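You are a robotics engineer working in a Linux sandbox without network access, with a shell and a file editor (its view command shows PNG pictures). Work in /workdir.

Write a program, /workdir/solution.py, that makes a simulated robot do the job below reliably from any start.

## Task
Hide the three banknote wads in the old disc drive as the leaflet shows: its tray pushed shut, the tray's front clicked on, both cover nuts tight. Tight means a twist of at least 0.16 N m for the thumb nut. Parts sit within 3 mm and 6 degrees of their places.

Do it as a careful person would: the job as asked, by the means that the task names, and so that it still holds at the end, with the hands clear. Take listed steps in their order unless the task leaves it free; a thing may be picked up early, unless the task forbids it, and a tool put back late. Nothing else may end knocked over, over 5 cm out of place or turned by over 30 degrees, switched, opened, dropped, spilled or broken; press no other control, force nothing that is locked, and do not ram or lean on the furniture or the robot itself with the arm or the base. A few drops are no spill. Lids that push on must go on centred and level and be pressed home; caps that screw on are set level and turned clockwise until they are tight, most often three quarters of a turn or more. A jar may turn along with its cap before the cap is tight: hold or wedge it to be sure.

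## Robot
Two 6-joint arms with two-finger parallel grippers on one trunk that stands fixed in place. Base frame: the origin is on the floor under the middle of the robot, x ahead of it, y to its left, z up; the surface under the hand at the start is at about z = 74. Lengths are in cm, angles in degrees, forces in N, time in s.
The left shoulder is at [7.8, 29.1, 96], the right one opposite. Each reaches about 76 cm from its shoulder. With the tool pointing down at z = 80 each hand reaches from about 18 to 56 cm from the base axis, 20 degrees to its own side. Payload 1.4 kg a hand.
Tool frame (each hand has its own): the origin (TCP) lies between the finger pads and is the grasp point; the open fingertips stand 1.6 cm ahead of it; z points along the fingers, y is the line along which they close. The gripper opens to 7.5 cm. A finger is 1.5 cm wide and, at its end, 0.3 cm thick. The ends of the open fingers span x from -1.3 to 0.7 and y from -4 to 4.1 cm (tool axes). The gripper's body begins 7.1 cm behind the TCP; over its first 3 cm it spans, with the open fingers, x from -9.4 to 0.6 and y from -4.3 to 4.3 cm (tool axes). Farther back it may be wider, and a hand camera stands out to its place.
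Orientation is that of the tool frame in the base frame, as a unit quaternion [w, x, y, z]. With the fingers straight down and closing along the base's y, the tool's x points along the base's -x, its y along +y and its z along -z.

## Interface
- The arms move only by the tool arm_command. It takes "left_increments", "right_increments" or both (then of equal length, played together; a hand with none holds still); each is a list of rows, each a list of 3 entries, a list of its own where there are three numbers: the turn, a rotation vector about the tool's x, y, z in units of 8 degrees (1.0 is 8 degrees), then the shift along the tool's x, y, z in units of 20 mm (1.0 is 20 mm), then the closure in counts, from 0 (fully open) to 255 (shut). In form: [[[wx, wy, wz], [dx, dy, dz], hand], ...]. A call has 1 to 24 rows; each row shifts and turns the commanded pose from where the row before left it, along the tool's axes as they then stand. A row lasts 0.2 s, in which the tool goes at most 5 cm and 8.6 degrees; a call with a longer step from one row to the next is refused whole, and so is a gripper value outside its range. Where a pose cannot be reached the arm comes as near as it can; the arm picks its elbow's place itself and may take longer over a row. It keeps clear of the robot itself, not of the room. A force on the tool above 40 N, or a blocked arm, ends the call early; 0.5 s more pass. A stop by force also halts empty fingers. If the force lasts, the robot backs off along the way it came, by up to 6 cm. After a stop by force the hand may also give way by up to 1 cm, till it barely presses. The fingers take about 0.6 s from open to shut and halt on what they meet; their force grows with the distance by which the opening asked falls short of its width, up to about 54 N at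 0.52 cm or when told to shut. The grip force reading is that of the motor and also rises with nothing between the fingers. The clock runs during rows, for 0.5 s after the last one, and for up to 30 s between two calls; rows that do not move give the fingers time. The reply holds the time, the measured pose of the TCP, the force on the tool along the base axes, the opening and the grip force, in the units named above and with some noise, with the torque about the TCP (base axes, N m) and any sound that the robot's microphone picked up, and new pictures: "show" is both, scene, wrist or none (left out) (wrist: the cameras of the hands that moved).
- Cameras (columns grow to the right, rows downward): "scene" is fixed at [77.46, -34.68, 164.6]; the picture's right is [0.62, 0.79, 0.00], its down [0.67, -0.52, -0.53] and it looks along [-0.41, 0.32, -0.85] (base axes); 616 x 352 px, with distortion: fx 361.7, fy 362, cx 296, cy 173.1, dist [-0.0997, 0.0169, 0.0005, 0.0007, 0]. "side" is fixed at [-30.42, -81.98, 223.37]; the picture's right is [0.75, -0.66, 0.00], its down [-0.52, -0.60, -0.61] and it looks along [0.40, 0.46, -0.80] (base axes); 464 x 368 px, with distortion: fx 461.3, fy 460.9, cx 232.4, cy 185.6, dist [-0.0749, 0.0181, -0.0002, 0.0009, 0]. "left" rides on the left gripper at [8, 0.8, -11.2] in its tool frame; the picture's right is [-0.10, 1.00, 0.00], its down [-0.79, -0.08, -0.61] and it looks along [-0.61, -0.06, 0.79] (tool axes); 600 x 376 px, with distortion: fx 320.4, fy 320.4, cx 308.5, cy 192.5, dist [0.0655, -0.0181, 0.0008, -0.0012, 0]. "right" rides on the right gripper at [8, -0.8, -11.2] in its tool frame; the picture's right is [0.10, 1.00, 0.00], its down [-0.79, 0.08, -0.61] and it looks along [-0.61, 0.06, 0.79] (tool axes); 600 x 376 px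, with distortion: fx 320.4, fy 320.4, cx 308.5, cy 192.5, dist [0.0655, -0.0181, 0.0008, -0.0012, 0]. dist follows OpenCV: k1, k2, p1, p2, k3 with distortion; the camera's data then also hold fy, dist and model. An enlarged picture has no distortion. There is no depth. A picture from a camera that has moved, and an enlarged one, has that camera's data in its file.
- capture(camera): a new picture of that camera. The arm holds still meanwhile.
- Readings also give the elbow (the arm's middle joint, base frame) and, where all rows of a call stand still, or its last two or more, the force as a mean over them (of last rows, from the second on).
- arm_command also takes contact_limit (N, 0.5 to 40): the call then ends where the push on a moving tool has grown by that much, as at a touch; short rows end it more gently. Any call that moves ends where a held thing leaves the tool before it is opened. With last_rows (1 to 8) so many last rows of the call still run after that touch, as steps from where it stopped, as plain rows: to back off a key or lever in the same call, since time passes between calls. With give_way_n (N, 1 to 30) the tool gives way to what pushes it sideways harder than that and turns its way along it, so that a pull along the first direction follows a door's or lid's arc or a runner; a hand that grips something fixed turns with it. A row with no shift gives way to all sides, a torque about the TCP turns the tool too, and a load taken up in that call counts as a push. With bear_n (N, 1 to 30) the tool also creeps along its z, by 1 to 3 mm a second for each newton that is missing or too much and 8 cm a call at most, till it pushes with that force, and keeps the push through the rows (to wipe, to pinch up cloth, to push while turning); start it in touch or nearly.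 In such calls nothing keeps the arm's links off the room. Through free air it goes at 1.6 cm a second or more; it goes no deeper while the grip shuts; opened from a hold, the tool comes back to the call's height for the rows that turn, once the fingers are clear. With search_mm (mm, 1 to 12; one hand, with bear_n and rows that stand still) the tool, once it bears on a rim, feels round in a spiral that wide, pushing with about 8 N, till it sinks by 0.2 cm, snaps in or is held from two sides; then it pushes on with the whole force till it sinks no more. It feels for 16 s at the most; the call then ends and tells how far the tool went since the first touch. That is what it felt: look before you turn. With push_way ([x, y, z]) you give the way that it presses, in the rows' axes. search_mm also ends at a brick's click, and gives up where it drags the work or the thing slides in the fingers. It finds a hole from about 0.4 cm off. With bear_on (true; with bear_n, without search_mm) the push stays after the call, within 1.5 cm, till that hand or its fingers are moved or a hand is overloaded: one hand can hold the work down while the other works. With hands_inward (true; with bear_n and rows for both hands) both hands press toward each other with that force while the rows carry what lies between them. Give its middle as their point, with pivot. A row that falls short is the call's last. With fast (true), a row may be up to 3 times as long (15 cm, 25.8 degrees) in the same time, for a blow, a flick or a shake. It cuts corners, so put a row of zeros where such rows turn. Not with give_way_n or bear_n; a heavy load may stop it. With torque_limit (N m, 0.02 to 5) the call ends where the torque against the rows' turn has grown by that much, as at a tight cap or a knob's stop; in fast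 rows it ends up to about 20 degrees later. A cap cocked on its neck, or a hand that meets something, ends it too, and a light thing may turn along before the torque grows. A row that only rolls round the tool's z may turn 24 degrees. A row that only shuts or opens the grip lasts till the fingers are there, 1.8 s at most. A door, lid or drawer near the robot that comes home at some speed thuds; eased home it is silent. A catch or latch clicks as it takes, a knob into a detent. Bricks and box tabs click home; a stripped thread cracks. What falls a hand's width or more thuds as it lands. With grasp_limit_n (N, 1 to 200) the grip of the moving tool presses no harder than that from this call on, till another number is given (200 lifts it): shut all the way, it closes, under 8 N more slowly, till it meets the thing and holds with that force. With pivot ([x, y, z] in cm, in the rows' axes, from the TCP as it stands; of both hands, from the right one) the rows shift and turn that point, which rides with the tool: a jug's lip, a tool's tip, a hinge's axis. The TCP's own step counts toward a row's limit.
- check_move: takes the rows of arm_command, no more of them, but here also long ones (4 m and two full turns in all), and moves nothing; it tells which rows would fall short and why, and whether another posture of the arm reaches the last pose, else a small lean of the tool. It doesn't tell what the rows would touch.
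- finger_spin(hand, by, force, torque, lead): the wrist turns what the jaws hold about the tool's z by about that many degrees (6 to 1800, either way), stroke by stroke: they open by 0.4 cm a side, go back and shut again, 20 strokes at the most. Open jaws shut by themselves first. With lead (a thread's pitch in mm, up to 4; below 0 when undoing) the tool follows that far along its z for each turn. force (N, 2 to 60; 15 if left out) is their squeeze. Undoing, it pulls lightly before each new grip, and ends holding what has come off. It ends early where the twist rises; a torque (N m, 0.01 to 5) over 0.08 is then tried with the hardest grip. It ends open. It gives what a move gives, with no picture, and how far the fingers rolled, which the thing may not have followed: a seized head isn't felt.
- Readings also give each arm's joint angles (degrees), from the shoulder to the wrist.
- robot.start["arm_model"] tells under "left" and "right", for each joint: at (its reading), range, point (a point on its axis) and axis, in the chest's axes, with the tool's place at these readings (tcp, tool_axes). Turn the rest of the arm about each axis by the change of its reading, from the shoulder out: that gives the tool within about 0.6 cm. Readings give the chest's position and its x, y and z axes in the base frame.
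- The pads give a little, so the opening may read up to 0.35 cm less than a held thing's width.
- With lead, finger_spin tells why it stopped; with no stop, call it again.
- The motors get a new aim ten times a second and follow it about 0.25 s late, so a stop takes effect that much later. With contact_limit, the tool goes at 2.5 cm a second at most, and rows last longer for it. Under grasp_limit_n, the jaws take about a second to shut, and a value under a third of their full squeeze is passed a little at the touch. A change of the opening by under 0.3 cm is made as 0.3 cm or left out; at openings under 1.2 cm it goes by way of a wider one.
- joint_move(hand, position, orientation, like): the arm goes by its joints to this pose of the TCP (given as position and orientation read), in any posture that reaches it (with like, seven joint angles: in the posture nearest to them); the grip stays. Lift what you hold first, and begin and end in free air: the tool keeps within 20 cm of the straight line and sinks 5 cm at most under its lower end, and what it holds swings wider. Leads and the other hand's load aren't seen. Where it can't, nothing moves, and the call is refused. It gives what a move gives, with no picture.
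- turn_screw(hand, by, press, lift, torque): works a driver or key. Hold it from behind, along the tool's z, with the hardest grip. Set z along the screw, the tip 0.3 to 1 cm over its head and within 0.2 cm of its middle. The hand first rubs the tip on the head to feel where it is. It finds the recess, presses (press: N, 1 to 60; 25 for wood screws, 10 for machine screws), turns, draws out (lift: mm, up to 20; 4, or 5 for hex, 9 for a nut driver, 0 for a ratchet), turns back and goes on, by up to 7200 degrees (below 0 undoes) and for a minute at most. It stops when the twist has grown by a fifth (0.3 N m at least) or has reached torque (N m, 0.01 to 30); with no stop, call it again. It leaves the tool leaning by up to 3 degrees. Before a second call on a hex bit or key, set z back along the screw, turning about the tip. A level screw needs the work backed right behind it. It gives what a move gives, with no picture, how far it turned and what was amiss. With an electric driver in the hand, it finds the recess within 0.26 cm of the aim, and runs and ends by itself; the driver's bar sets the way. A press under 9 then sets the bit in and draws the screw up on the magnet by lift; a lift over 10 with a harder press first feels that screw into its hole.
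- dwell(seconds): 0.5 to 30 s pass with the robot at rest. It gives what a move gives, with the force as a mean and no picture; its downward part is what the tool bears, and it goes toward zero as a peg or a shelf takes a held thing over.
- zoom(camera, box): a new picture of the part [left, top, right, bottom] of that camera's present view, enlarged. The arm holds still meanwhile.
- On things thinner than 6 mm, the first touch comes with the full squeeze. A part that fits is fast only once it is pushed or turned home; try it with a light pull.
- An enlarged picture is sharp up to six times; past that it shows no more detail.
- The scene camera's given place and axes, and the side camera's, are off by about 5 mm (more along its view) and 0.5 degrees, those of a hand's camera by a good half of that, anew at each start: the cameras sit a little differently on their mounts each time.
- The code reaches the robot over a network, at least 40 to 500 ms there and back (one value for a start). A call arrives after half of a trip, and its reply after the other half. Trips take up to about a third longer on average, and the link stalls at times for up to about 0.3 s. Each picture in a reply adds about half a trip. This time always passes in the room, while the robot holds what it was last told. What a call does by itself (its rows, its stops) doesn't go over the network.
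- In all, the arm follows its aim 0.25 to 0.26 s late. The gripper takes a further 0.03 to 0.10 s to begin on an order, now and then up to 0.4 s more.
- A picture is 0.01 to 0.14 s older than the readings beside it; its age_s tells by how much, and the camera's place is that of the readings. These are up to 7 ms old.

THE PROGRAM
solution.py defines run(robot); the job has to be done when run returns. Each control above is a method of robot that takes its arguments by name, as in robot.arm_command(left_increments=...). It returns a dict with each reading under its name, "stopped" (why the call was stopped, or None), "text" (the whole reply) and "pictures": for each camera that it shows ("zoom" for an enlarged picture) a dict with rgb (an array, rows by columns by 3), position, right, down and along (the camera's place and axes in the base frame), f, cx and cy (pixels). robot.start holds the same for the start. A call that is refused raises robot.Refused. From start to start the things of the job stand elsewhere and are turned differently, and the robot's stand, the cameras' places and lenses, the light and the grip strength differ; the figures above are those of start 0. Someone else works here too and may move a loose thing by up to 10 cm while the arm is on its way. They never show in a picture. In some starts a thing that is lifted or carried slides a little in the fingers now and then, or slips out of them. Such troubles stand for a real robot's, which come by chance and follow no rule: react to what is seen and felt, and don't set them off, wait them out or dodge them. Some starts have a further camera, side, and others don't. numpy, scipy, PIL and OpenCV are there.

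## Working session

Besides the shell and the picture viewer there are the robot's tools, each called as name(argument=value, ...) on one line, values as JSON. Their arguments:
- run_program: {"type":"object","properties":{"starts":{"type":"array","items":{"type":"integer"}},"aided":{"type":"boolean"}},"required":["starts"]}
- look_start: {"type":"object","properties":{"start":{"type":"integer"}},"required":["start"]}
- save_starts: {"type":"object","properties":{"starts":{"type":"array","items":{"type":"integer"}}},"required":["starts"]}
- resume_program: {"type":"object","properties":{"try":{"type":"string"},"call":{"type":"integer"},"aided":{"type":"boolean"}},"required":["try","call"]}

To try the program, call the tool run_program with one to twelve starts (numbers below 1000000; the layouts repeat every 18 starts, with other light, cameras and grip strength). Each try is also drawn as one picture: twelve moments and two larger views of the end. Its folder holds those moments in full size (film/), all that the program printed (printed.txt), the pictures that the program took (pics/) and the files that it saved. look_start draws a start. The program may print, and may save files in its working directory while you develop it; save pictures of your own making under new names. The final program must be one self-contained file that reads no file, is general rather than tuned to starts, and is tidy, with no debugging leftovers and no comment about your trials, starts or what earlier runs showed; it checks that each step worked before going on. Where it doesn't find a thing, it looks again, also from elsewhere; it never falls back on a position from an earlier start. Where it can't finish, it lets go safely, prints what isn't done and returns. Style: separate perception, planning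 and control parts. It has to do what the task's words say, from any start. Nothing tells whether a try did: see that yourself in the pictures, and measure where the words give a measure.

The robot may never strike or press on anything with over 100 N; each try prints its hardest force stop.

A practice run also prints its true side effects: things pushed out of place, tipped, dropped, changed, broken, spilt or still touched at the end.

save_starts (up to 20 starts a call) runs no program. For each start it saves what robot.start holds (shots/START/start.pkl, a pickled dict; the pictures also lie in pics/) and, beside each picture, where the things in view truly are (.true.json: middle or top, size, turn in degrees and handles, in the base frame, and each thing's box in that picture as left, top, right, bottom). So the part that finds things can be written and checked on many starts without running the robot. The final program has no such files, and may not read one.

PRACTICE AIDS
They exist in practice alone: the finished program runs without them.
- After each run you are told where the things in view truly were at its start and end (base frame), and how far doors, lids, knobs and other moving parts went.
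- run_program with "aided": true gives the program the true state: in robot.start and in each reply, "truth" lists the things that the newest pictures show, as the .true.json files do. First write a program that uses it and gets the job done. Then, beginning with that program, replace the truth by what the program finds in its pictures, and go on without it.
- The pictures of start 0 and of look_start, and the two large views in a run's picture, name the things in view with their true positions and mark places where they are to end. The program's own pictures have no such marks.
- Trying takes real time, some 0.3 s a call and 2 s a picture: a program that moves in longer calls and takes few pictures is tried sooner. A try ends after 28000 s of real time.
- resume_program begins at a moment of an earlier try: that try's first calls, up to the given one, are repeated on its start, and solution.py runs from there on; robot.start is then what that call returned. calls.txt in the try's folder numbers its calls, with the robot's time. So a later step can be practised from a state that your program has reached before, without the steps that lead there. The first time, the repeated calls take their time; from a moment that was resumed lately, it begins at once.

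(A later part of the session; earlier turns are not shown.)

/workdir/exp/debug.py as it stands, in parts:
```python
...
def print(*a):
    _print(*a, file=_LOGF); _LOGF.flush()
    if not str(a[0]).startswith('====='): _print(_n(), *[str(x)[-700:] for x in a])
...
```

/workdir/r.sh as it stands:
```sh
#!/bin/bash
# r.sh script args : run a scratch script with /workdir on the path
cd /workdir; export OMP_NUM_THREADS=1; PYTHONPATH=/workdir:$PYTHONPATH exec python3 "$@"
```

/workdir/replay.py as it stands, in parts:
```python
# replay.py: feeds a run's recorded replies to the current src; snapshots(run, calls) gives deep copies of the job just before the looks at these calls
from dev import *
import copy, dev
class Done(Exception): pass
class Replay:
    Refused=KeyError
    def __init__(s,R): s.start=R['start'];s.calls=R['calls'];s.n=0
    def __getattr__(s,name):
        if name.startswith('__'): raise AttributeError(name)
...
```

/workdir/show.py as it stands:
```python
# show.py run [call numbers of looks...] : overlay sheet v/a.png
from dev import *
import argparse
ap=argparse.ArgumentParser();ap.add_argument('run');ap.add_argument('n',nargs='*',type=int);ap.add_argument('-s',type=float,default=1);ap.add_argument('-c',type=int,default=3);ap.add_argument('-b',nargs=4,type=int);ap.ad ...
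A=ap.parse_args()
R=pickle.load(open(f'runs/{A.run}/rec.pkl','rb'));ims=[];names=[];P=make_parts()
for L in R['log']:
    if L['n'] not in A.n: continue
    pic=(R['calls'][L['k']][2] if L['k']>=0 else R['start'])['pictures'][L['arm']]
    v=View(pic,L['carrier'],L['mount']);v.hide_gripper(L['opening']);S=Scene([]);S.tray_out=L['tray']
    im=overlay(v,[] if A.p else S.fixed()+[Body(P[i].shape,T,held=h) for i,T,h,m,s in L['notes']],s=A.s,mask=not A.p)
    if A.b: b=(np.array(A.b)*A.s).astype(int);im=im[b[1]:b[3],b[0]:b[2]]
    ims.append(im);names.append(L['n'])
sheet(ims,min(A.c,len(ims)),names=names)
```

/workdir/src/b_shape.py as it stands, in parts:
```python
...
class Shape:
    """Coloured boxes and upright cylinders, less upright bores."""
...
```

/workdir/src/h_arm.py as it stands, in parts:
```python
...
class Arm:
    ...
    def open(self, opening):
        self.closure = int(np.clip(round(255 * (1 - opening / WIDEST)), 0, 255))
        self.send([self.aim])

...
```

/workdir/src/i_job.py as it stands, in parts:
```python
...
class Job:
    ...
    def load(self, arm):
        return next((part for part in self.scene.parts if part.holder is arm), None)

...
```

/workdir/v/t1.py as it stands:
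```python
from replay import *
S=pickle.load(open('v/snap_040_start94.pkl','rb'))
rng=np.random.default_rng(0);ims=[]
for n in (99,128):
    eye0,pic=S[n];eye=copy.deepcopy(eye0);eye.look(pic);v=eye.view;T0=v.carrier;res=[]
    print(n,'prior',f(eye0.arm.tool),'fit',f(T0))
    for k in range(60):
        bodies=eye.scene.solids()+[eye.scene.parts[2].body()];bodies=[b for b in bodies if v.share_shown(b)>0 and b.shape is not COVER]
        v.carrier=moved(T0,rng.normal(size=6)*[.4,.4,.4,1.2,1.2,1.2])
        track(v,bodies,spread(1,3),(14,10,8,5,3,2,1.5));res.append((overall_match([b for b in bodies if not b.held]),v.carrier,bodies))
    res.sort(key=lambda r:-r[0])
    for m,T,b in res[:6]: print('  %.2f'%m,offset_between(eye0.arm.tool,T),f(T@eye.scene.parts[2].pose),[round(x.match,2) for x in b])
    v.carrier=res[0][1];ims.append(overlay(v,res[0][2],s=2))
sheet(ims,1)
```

View /workdir/v/a.png

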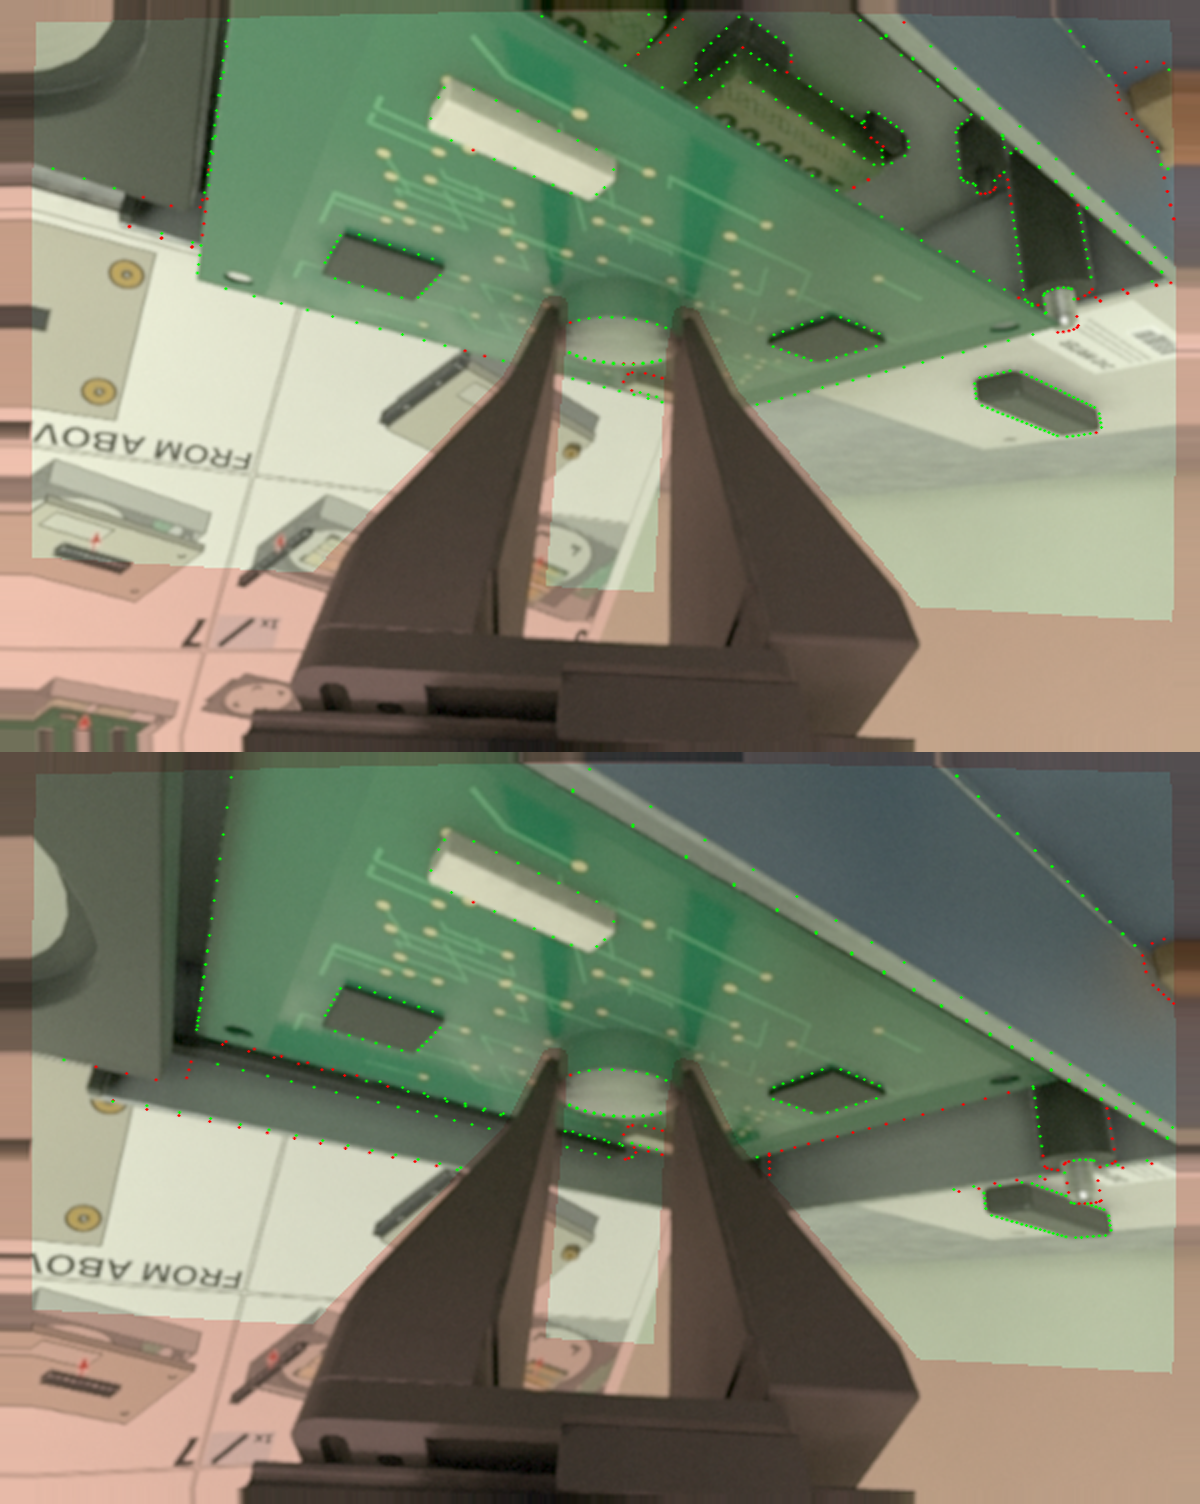

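```bash
cd /workdir && python3 - <<'EOF'
s=open('replay.py').read()
s=s.replace("class Done(Exception): pass\n","""class Done(Exception): pass
_names={id(v):k for k,v in vars(dev).items() if isinstance(v,Shape)}
Shape.__reduce_ex__=lambda s,p:_names[id(s)] if id(s) in _names else object.__reduce_ex__(s,p)
_rests={k:getattr(dev,k) for k in ('UPRIGHT','UPSIDE_DOWN','FACE_UP','FACE_DOWN')}
""")
open('replay.py','w').write(s)
EOF
./r.sh replay.py 040_start94 99 105 109 128 205 && sed -i 's/and b.shape is not COVER\]/and b.shape not in (COVER,THICK_WAD) or b.shape is TRAY_BED]/; s/\[round(x.match,2) for x in b\]/np.array([x.match for x in b])/' v/t1.py && ./r.sh v/t1.py
```

```text
99 prior [-0.40 -0.21 7.74 y30.2 t144.3] fit [-0.33 -0.61 7.35 y30.1 t145.2]
  0.51 [ 0.06 -0.27 -0.32 -1.95  0.89 -0.45] [0.11 -0.28 5.42 y-0.3 t1.6] [0.09 0.64 0.57 0.22 0.77]
  0.50 [ 0.06 -0.27 -0.33 -1.98  0.9  -0.47] [0.11 -0.27 5.42 y-0.3 t1.7] [0.1  0.64 0.56 0.22 0.77]
  0.50 [ 0.06 -0.27 -0.33 -1.95  0.9  -0.46] [0.11 -0.27 5.42 y-0.3 t1.6] [0.09 0.64 0.56 0.22 0.77]
  0.50 [ 0.06 -0.27 -0.33 -1.95  0.88 -0.46] [0.11 -0.28 5.42 y-0.3 t1.6] [0.09 0.64 0.56 0.22 0.77]
  0.50 [ 0.06 -0.27 -0.33 -1.98  0.9  -0.48] [0.11 -0.27 5.42 y-0.3 t1.7] [0.1  0.64 0.56 0.21 0.77]
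  0.50 [ 0.06 -0.27 -0.33 -1.96  0.89 -0.48] [0.11 -0.27 5.42 y-0.3 t1.6] [0.09 0.64 0.56 0.21 0.77]
128 prior [-0.50 -0.81 4.44 y30.1 t144.7] fit [-0.45 -0.84 4.44 y30.0 t144.7]
  0.60 [ 0.07 -0.23 -0.02  0.25  0.05  0.1 ] [0.04 -0.76 2.45 y0.2 t0.4] [0.06 0.71 0.67 0.07 0.74]
  0.60 [ 0.07 -0.23 -0.02  0.25  0.05  0.09] [0.04 -0.76 2.45 y0.2 t0.4] [0.06 0.71 0.67 0.07 0.74]
  0.60 [ 0.07 -0.23 -0.02  0.24  0.05  0.09] [0.04 -0.76 2.44 y0.2 t0.4] [0.06 0.71 0.67 0.07 0.74]
  0.60 [ 0.07 -0.23 -0.02  0.24  0.05  0.09] [0.04 -0.76 2.45 y0.2 t0.4] [0.06 0.71 0.67 0.07 0.74]
  0.60 [ 0.07 -0.23 -0.02  0.25  0.05  0.1 ] [0.05 -0.76 2.44 y0.2 t0.5] [0.06 0.71 0.67 0.07 0.74]
  0.60 [ 0.07 -0.23 -0.02  0.23  0.06  0.09] [0.04 -0.76 2.45 y0.2 t0.4] [0.06 0.71 0.67 0.06 0.74]
```

View /workdir/v/a.png

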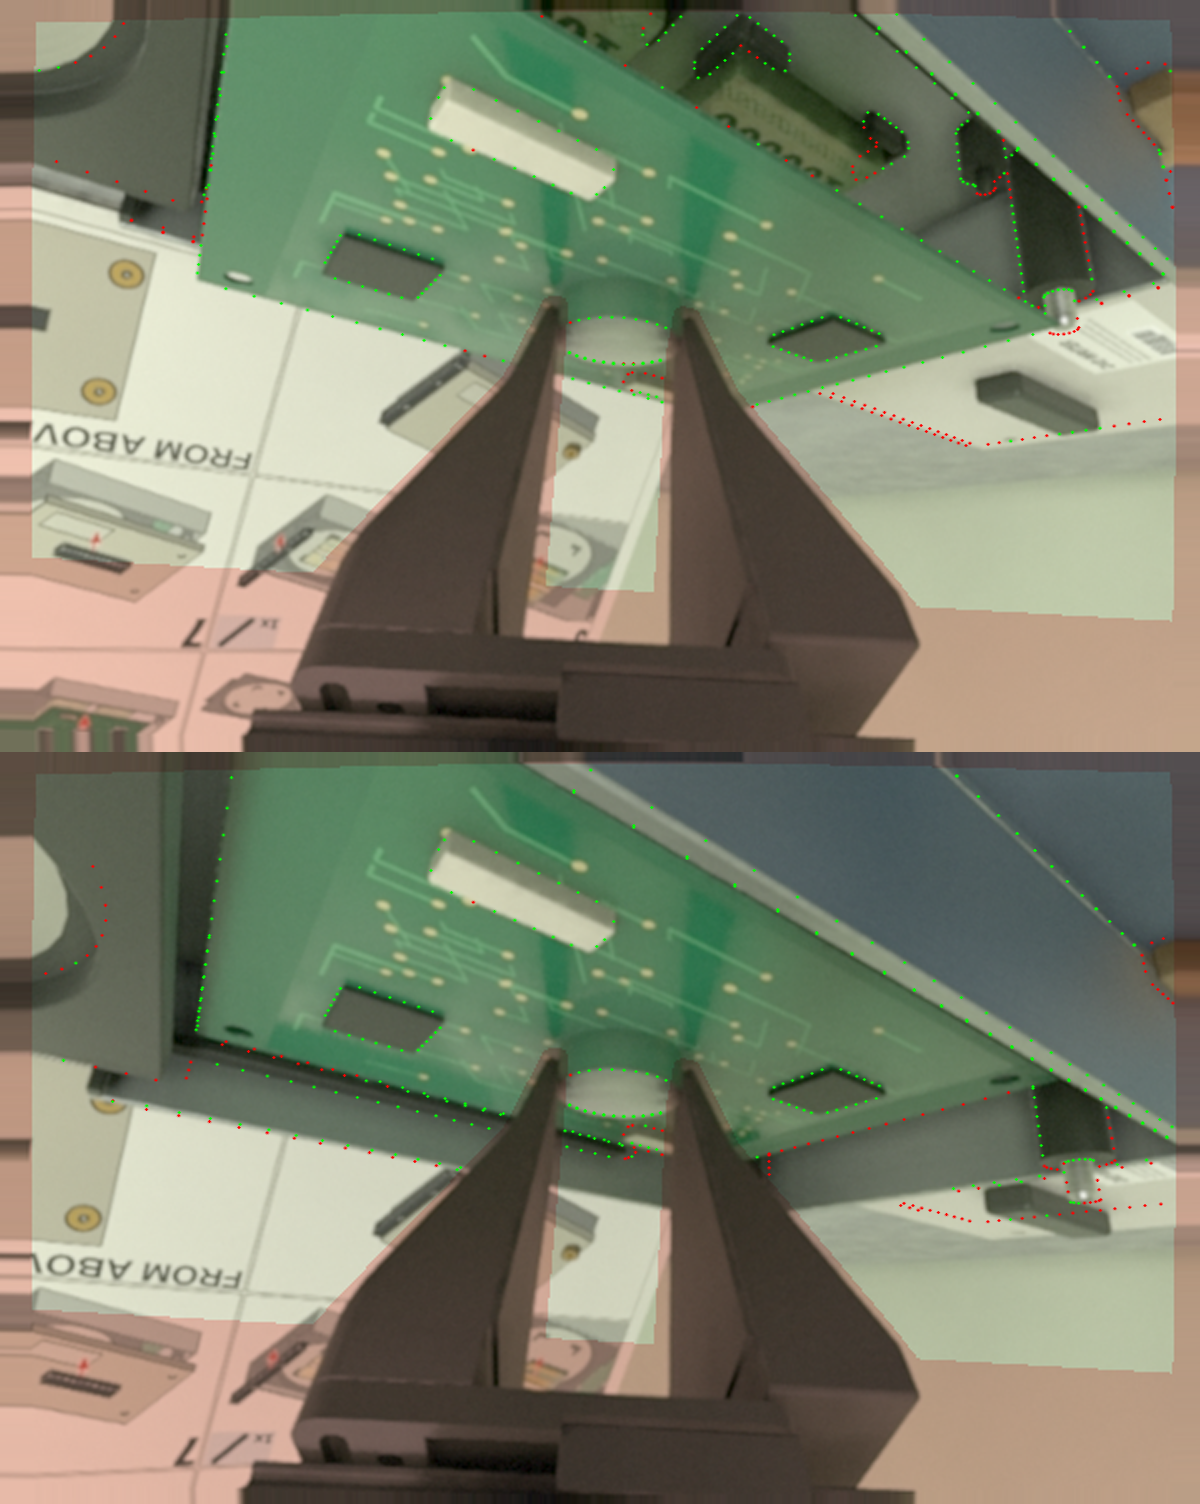

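```bash
cd /workdir && cat > v/t2.py <<'EOF'
from dev import *
for run in sorted(glob.glob('runs/040_*/rec.pkl'))+['runs/036_start76/rec.pkl']:
    R=pickle.load(open(run,'rb'))
    for h in ('right',):
        p=R['start']['pictures'][h];print(run[5:17],h,{k:v for k,v in p.items() if k in('f','fy','cx','cy','dist','model')},p['rgb'].shape)
EOF
./r.sh v/t2.py; grep -A12 "insert circuit" runs/036_start76/log.txt | cut -c1-170; for r in runs/0{33,36,38,40}*/; do echo -n "$r "; grep "transfer circuit" $r/log.txt | tail -1 | sed 's/.*-> (//; s/\[.*//' | tr '\n' ' '; awk '/insert circuit/{f=1} /===== 4/{f=0} f' $r/log.txt | grep "lower" | sed 's/.*-> //; s/ .*//' | tr '\n' ' '; echo; done
```

```text
040_start101 right {'f': 320.4, 'cx': 308.5, 'cy': 192.5, 'fy': 320.4, 'dist': array([ 0.07, -0.02,  0.  , -0.  ,  0.  ]), 'model': 'radial'} (376, 600, 3)
040_start90/ right {'f': 320.4, 'cx': 308.5, 'cy': 192.5, 'fy': 320.4, 'dist': array([ 0.07, -0.02,  0.  , -0.  ,  0.  ]), 'model': 'radial'} (376, 600, 3)
040_start91/ right {'f': 320.4, 'cx': 308.5, 'cy': 192.5, 'fy': 320.4, 'dist': array([ 0.07, -0.02,  0.  , -0.  ,  0.  ]), 'model': 'radial'} (376, 600, 3)
040_start92/ right {'f': 320.4, 'cx': 308.5, 'cy': 192.5, 'fy': 320.4, 'dist': array([ 0.07, -0.02,  0.  , -0.  ,  0.  ]), 'model': 'radial'} (376, 600, 3)
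040_start93/ right {'f': 320.4, 'cx': 308.5, 'cy': 192.5, 'fy': 320.4, 'dist': array([ 0.07, -0.02,  0.  , -0.  ,  0.  ]), 'model': 'radial'} (376, 600, 3)
040_start94/ right {'f': 320.4, 'cx': 308.5, 'cy': 192.5, 'fy': 320.4, 'dist': array([ 0.07, -0.02,  0.  , -0.  ,  0.  ]), 'model': 'radial'} (376, 600, 3)
040_start95/ right {'f': 320.4, 'cx': 308.5, 'cy': 192.5, 'fy': 320.4, 'dist': array([ 0.07, -0.02,  0.  , -0.  ,  0.  ]), 'model': 'radial'} (376, 600, 3)
040_start96/ right {'f': 320.4, 'cx': 308.5, 'cy': 192.5, 'fy': 320.4, 'dist': array([ 0.07, -0.02,  0.  , -0.  ,  0.  ]), 'model': 'radial'} (376, 600, 3)
040_start97/ right {'f': 320.4, 'cx': 308.5, 'cy': 192.5, 'fy': 320.4, 'dist': array([ 0.07, -0.02,  0.  , -0.  ,  0.  ]), 'model': 'radial'} (376, 600, 3)
040_start98/ right {'f': 320.4, 'cx': 308.5, 'cy': 192.5, 'fy': 320.4, 'dist': array([ 0.07, -0.02,  0.  , -0.  ,  0.  ]), 'model': 'radial'} (376, 600, 3)
040_start99/ right {'f': 320.4, 'cx': 308.5, 'cy': 192.5, 'fy': 320.4, 'dist': array([ 0.07, -0.02,  0.  , -0.  ,  0.  ]), 'model': 'radial'} (376, 600, 3)
036_start76/ right {'f': 320.4, 'cx': 308.5, 'cy': 192.5, 'fy': 320.4, 'dist': array([ 0.07, -0.02,  0.  , -0.  ,  0.  ]), 'model': 'radial'} (376, 600, 3)
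 110    insert circuit card [0.00 -0.60 1.50 y-0.0 t0.0] 0.17
 110      line_up circuit card [0.00 -0.60 1.50 y-0.0 t0.0] [[0.   0.3  2.8 ] [0.   0.25 1.  ] [0.   0.   0.95]]
 112        look right 0.60 [-0.07 -0.32 -0.64 -1.04  0.75  0.33] wad:0.43/12 wad:0.62/30 card*:0.79/169[0.12 -0.47 5.23 y0.4 t1.1] cover:0.81/26
 117        settle [-0.49 -0.57 6.22 y30.1 t145.0] 0.15 9.47 3 -> None (5) [-0.01  0.12  0.19  0.12 -0.23  0.18]
 118        look right 0.51 [ 0.02  0.03 -0.04  0.01  0.02 -0.07] wad:0.24/5 wad:0.56/9 card*:0.54/168[0.02 -0.36 3.95 y-0.1 t0.2] cover:0.82/26
 121        settle [-0.48 -0.61 4.41 y30.1 t145.1] 0.15 9.47 3 -> None (3) [-0.01  0.09 -0.05 -0.05  0.21 -0.01]
 122        look right 0.56 [-0.07  0.04 -0.06 -0.12  0.01  0.09] card*:0.67/145[-0.11 -0.50 2.51 y0.1 t0.1] cover:0.81/24
 122        settle [-0.48 -0.87 4.36 y30.1 t145.1] 0.15 9.47 3 -> None (0) [ 0.1  -0.1  -0.06  0.07 -0.12 -0.13]
 123        look right 0.57 [ 0.04  0.02  0.05  0.04 -0.1  -0.01] card*:0.68/145[-0.12 -0.49 2.51 y0.1 t0.2] cover:0.79/24
 133        settle [-0.49 -0.87 4.36 y30.1 t145.1] 0.06 9.47 -> None (10) [ 0.03  0.14  0.12  0.21 -0.03  0.17]
 134        look right 0.54 [ 0.03 -0.01  0.02  0.03  0.03 -0.03] card*:0.56/146[-0.00 -0.72 2.38 y-0.2 t0.2] cover:0.78/23
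 140        settle [-0.49 -0.87 4.36 y30.1 t145.1] 0.06 9.47 -> None (6) [-0.03 -0.01 -0.07  0.14 -0.15  0.04]
 141        look right 0.57 [ 0.01 -0.04 -0.01 -0.04  0.02 -0.02] card*:0.67/146[0.04 -0.62 2.50 y-0.1 t0.2] cover:0.83/24
runs/033_start59/ <right p20 h-0 w2.8>  0.06 
runs/033_start60/ 
runs/033_start61/ <right p0 h-60 w2.8>  0.04 
runs/033_start62/ <right p5 h90 w2.8>  0.11 
runs/033_start63/ <right p0 h-60 w2.8>  0.11 
runs/033_start65/ <right p0 h60 w2.8>  0.08 
runs/033_start68/ <right p30 h30 w2.8>  0.02 
runs/033_start69/ <right p20 h-150 w2.8>  0.07 
runs/033_start70/ <right p20 h30 w2.8>  0.09 
runs/033_start71/ <right p15 h-0 w2.8>  0.09 
runs/036_start76/ <right p35 h30 w2.8>  0.10 
runs/036_start77/ <right p20 h-0 w2.8>  0.03 
runs/036_start78/ <right p20 h30 w2.8>  0.15 
runs/036_start79/ <right p0 h-60 w2.8>  0.15 
runs/036_start82/ 
runs/036_start89/ <right p15 h-0 w2.8>  0.12 
runs/038_start72/ <right p0 h-60 w2.8>  0.14 
runs/038_start73/ <right p0 h-30 w2.8>  0.11 
runs/038_start74/ <right p0 h90 w2.8>  0.10 
runs/038_start75/ <right p20 h30 w2.8>  0.05 
runs/038_start82/ <right p15 h-0 w2.8>  0.01 
runs/038_start83/ <right p0 h60 w2.8>  0.09 
runs/038_start85/ <right p25 h30 w2.8>  0.06 
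runs/038_start86/ <right p30 h30 w2.8>  0.10 
runs/040_start100/ <right p15 h-0 w2.8>  0.09 
runs/040_start101/ <right p0 h60 w2.8>  0.08 
runs/040_start90/ <right p0 h-60 w2.8>  0.09 
runs/040_start91/ <right p0 h-30 w2.8>  0.07 
runs/040_start92/ <right p0 h90 w2.8>  0.14 
runs/040_start93/ <right p20 h30 w2.8>  0.11 
runs/040_start94/ <right p35 h30 w2.8>  0.74 0.67 0.69 0.71 0.72 0.64 0.71 0.76 0.75 0.71 
runs/040_start95/ <right p20 h-0 w2.8>  0.10 
runs/040_start96/ <right p20 h30 w2.8>  0.11 
runs/040_start97/ <right p0 h-60 w2.8>  0.11 
runs/040_start98/ <right p5 h90 w2.8>  0.18 
runs/040_start99/ <right p0 h120 w2.8>  0.02 
```

```bash
cd /workdir && export OMP_NUM_THREADS=1; python3 show.py 036_start76 112 141 -s 2 -c 1; grep -A22 "insert circuit" runs/036_start76/log.txt | tail -10| cut -c1-170; grep -A5 "insert circuit" runs/040_start9[356]/log.txt | grep look | cut -c1-170
```

```text
 156      lower [-0.49 -0.87 3.31 y30.1 t145.1] 9.47 -> 0.10 (15) [-0.14  0.04 -0.1  -0.01  0.1   0.14]
 156    insert  -> True (46) 
 156    release circuit card
 160    look right 0.58 [ 0.01  0.05  0.01  0.01 -0.1   0.08] card:0.67/160[0.10 -0.57 1.47 y-0.0 t0.2] cover:0.87/26
===== 4 tray pushed shut call 160 cpu 78
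 160  shut_tray 
 162    look right 0.82 [-0.    0.14  0.03  0.27  0.01  0.08] card:0.32/4[0.10 -0.57 1.47 y-0.0 t0.2]
 165    look right 0.70 [ 0.08 -0.1   0.04  0.15 -0.14 -0.13] 
 198    push [-0.46 -10.90 3.76 y-0.0 t155.0] (0 1 0) 12 -> 0.01 (33) [ 0.26  0.01 -0.24  0.29 -0.49 -0.1 ]
 203    look right 0.67 [-0.04  0.04 -0.04  0.02  0.06  0.05] card:0.43/4[0.10 -0.57 1.47 y-0.0 t0.2]
runs/040_start93/log.txt- 104        look right 0.71 [ 0.1  -0.23 -0.24 -0.61  0.27  0.22] card*:0.81/179[-0.00 0.07 5.60 y0.8 t0.4] cover:0.86/45
runs/040_start93/log.txt- 108        look right 0.63 [ 0.01  0.   -0.04 -0.03  0.06 -0.06] card*:0.72/179[0.01 -0.48 4.18 y-0.2 t0.3] cover:0.89/31
runs/040_start95/log.txt- 199        look right 0.74 [ 0.26 -0.19 -0.12  0.   -0.21 -0.31] card*:0.70/185[-0.52 -0.30 4.43 y-0.1 t0.9] cover:0.75/19
runs/040_start95/log.txt- 203        look right 0.73 [ 0.08 -0.08 -0.02 -0.11 -0.08 -0.05] wad:0.63/21 wad:0.76/20 card*:0.75/185[0.38 -0.36 4.61 y-0.1 t0.4] cover:0.72/1
runs/040_start96/log.txt- 129        look right 0.77 [ 0.19 -0.26 -0.25 -0.53  0.11 -0.07] card*:0.79/176[0.41 -0.23 5.43 y0.2 t0.6] cover:0.90/57
runs/040_start96/log.txt- 133        look right 0.64 [ 0.06 -0.07 -0.   -0.05 -0.02 -0.09] card*:0.73/176[-0.10 -0.47 3.93 y0.1 t0.7] cover:0.91/31
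```

View /workdir/v/a.png

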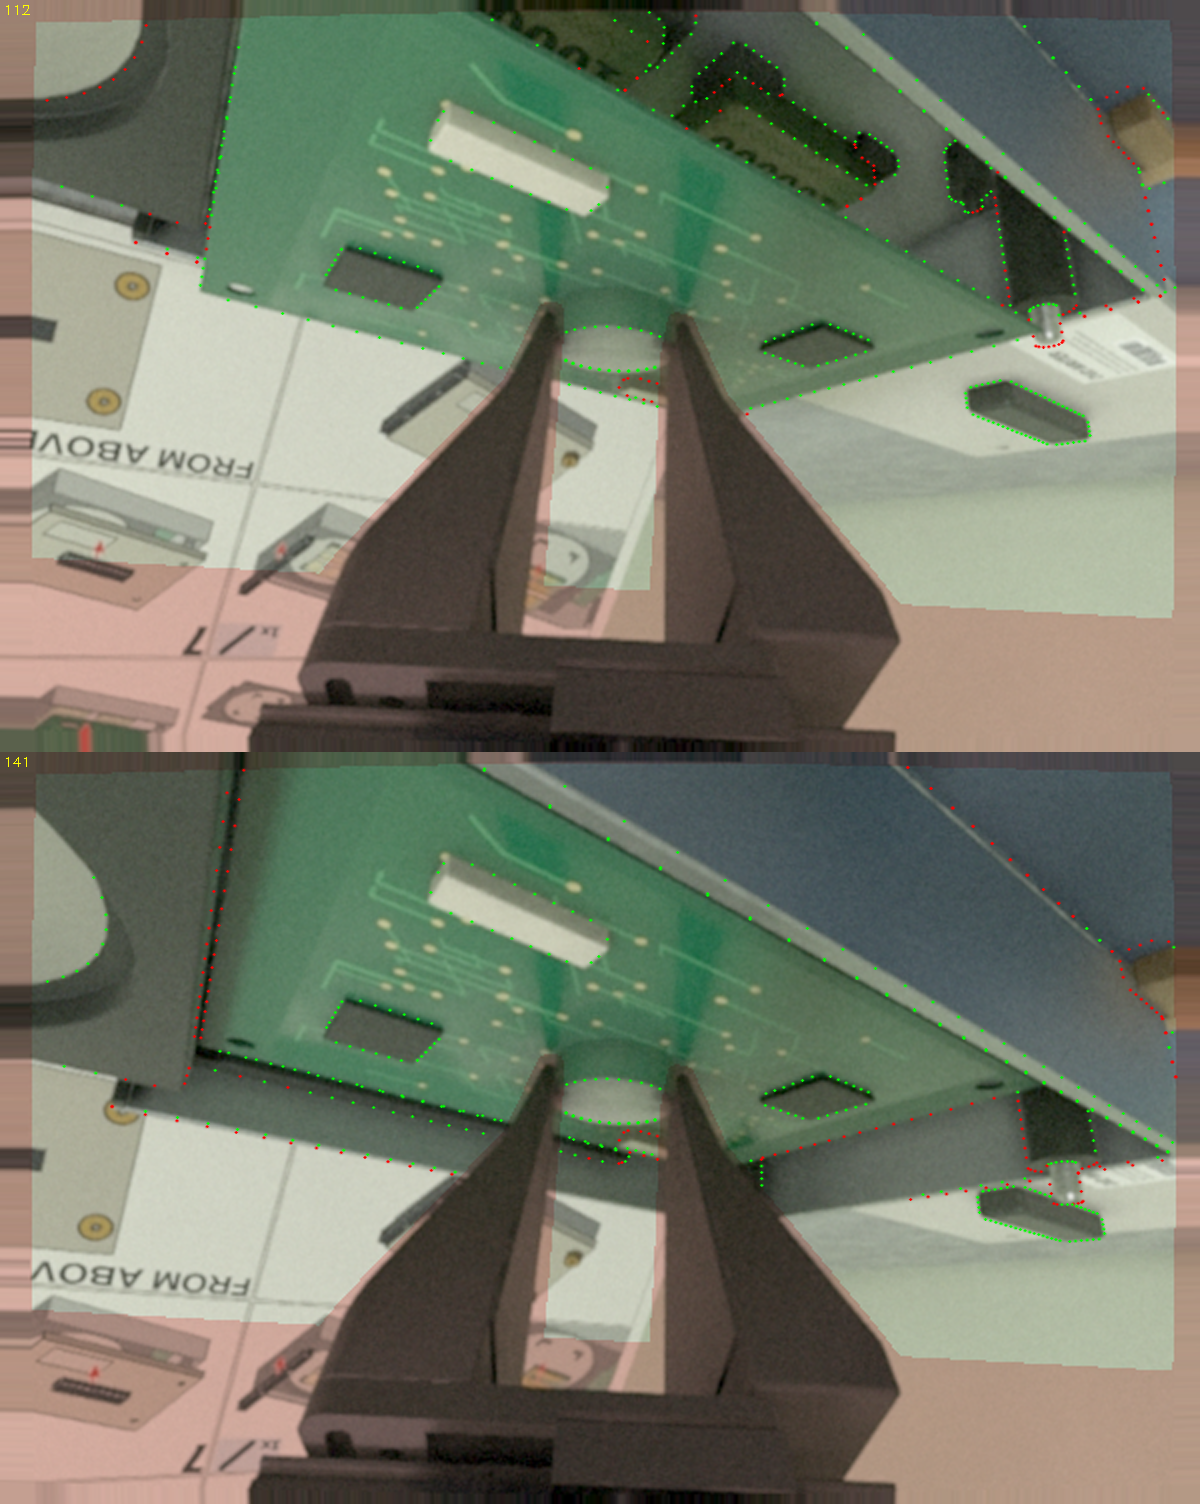

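```bash
cd /workdir && sed -i 's/res.sort(key=lambda r:-r\[0\])/res.sort(key=lambda r:-r[0]-.5*r[2][3].match)/; s/rng.normal(size=6)\*\[.4,.4,.4,1.2,1.2,1.2\])/rng.normal(size=6)*[.4,.4,.4,1.2,1.2,1.2]);v.carrier=shifted(v.carrier,(0,.4,0))/; s/bodies=eye.scene.solids()+/v.carrier=T0;bodies=eye.scene.solids()+/' v/t1.py && ./r.sh v/t1.py
```

```text
99 prior [-0.40 -0.21 7.74 y30.2 t144.3] fit [-0.33 -0.61 7.35 y30.1 t145.2]
  0.49 [ 0.14 -0.25 -0.48 -0.98  0.64  0.16] [0.20 -0.22 5.28 y0.3 t0.6] [0.06 0.63 0.18 0.74 0.74]
  0.49 [ 0.2  -0.26 -0.6  -0.18  0.48  0.49] [0.26 -0.20 5.16 y0.6 t0.3] [0.05 0.62 0.55 0.39 0.74]
  0.49 [ 0.2  -0.27 -0.6  -0.09  0.49  0.53] [0.26 -0.20 5.16 y0.7 t0.4] [0.07 0.62 0.54 0.37 0.74]
  0.47 [ 0.2  -0.22 -0.59 -0.58  0.69  0.33] [0.25 -0.17 5.17 y0.5 t0.4] [0.06 0.6  0.49 0.4  0.74]
  0.48 [ 0.19 -0.26 -0.58 -0.18  0.31  0.52] [0.26 -0.20 5.18 y0.7 t0.3] [0.07 0.6  0.52 0.39 0.74]
  0.49 [ 0.21 -0.29 -0.61  0.03  0.58  0.61] [0.26 -0.21 5.15 y0.8 t0.5] [0.06 0.62 0.51 0.34 0.74]
128 prior [-0.50 -0.81 4.44 y30.1 t144.7] fit [-0.45 -0.84 4.44 y30.0 t144.7]
  0.53 [ 0.08  0.27 -0.05 -0.28  0.19 -0.3 ] [0.05 -0.28 2.41 y-0.2 t0.1] [0.06 0.66 0.08 0.76 0.57]
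  0.53 [ 0.08  0.27 -0.05 -0.32  0.2  -0.33] [0.05 -0.28 2.41 y-0.2 t0.1] [0.06 0.66 0.08 0.76 0.57]
  0.53 [ 0.08  0.27 -0.05 -0.31  0.2  -0.32] [0.05 -0.28 2.41 y-0.2 t0.1] [0.06 0.66 0.08 0.76 0.57]
  0.53 [ 0.08  0.28 -0.05 -0.34  0.2  -0.35] [0.05 -0.28 2.41 y-0.2 t0.2] [0.06 0.66 0.08 0.76 0.57]
  0.53 [ 0.08  0.26 -0.05 -0.17  0.15 -0.19] [0.06 -0.29 2.41 y-0.1 t0.0] [0.05 0.66 0.09 0.76 0.59]
  0.53 [ 0.08  0.28 -0.05 -0.36  0.21 -0.38] [0.05 -0.28 2.41 y-0.3 t0.2] [0.06 0.66 0.08 0.76 0.57]
```

View /workdir/v/a.png

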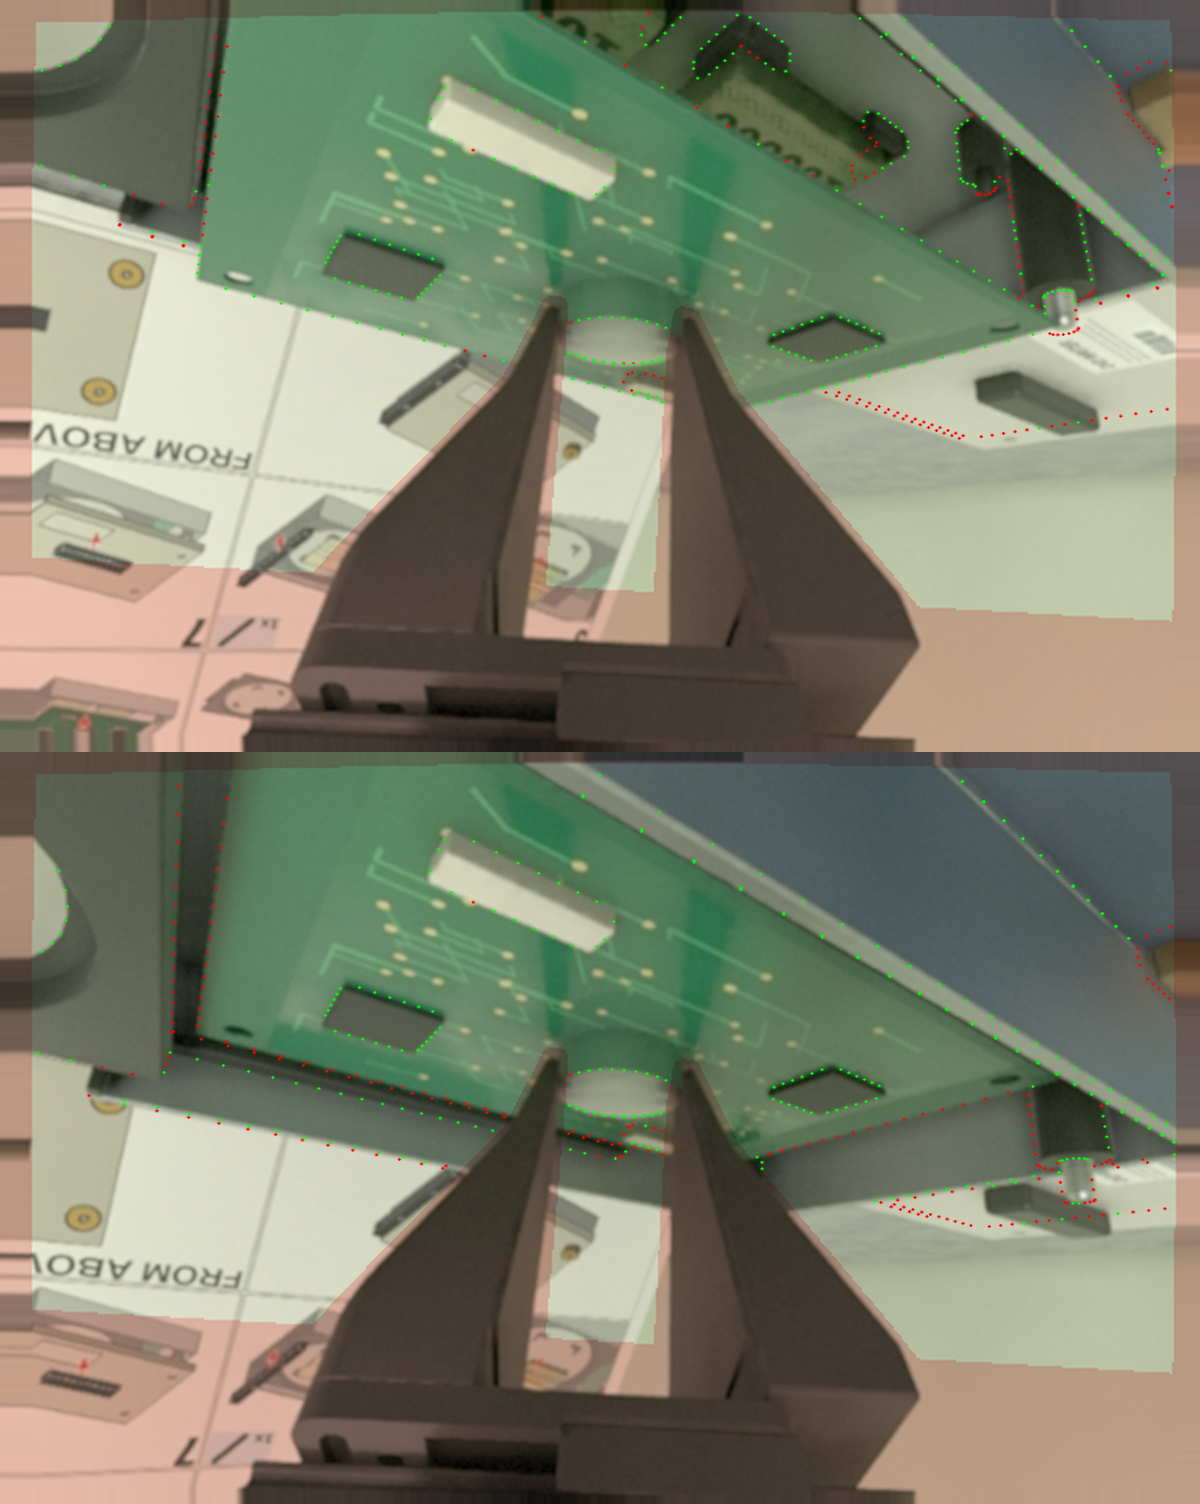

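```bash
cd /workdir && cat > bundle.py <<'EOF'
# bundle.py: refines the dimensions of the fixed shapes from recorded looks
from dev import *
import dev,os,collections
def collect():
    rng=np.random.default_rng(0);out=[]
    for run in sorted(glob.glob('runs/03[368]_*/rec.pkl')+glob.glob('runs/04*/rec.pkl')):
        R=pickle.load(open(run,'rb'));last={}
        for L in R['log']:
            if not L['ok'] or L['k']<0 or 'pictures' not in R['calls'][L['k']][2] or L['arm'] not in R['calls'][L['k']][2]['pictures']: continue
            T=L['carrier']
            if any(np.linalg.norm(T[:3,3]-U[:3,3])<4 for U in last.get(L['arm'],[])[-6:]): continue
            last.setdefault(L['arm'],[]).append(T)
            if abs(T[1,3])>22 and T[2,3]<12 and rng.random()<.75: continue
            if 0.15<L['tray']<12.4: continue
            out.append(dict(run=run[5:-8],n=L['n'],pic=R['calls'][L['k']][2]['pictures'][L['arm']],carrier=T,mount=L['mount'],opening=L['opening'],notes=L['notes'],tray=0 if L['tray']<1 else 12.5))
        print(run,len(out),flush=True)
    pickle.dump(out,open('v/looks.pkl','wb'))
if __name__=='__main__': collect()
EOF
./r.sh bundle.py | tail -2; ls -la v/looks.pkl; free -g | head -2; cat shots/4/pics/*scene.true.json | python3 -c "
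import json,sys
for t in json.load(sys.stdin)['things']: print({k:v for k,v in t.items() if k not in ('box',)})" | cut -c1-260
```

```text
runs/040_start98/rec.pkl 1060
runs/040_start99/rec.pkl 1096
-rw-r--r-- 1 agent agent 743183194 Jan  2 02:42 v/looks.pkl
               total        used        free      shared  buff/cache   available
Mem:               3           0           1           0           2           3
{'name': 'green banknote wad', 'centre': [40.6, 38.5, 75.3], 'size': [5.1, 6.5, 1.1], 'yaw': -90.0, 'tilt': 0, 'foot_top_z': [74.8, 75.9]}
{'name': 'green banknote wad', 'centre': [40.0, 31.1, 75.3], 'size': [5.1, 6.5, 1.1], 'yaw': 83.0, 'tilt': 0, 'foot_top_z': [74.8, 75.9]}
{'name': 'dummy circuit card', 'centre': [57.3, -25.5, 76.1], 'size': [16.0, 11.2, 1.2], 'yaw': -90.0, 'tilt': 0, 'foot_top_z': [75.5, 76.7]}
{'name': 'slim banknote wad', 'centre': [42.3, -25.0, 75.8], 'size': [5.1, 6.5, 0.6], 'yaw': -90.0, 'tilt': 0, 'foot_top_z': [75.5, 76.1]}
{'name': 'drive cover', 'centre': [55.3, 33.2, 76.1], 'size': [20.3, 15.1, 2.7], 'yaw': -90.0, 'tilt': 0, 'foot_top_z': [74.8, 77.5]}
{'name': 'tray front', 'centre': [39.1, 8.0, 75.6], 'size': [1.2, 14.4, 1.6], 'yaw': -180.0, 'tilt': 0, 'foot_top_z': [74.8, 76.4]}
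{'name': 'thumb nut', 'centre': [38.3, -4.0, 75.5], 'size': [2.4, 2.3, 1.5], 'yaw': 31.0, 'tilt': 0, 'foot_top_z': [74.8, 76.3]}
{'name': 'thumb nut', 'centre': [37.6, -10.7, 75.5], 'size': [2.4, 2.3, 1.5], 'yaw': -13.0, 'tilt': 0, 'foot_top_z': [74.8, 76.3]}
{'name': 'old disc drive', 'centre': [53.3, 8.0, 77.3], 'size': [20.0, 14.6, 5.1], 'yaw': -90.0, 'tilt': 0, 'foot_top_z': [74.8, 79.9]}
{'name': 'blue parts board', 'centre': [49.8, 5.0, 74.8], 'size': [80.0, 30.0, 1.6], 'yaw': -90.0, 'tilt': 0, 'foot_top_z': [74.0, 75.6]}
{'name': 'backup drive box', 'centre': [52.8, -70.2, 75.6], 'size': [11.5, 5.4, 3.2], 'yaw': -90.0, 'tilt': 0, 'foot_top_z': [74.0, 77.2]}
{'name': 'old drive tray', 'centre': [53.3, -7.8, 78.0], 'handles': [[53.3, -15.4, 77.8]], 'moves': 'slides', 'axis': [0.0, -1.0, 0.0], 'now': 12.5, 'shut_open': [0.0, 12.5]}
```

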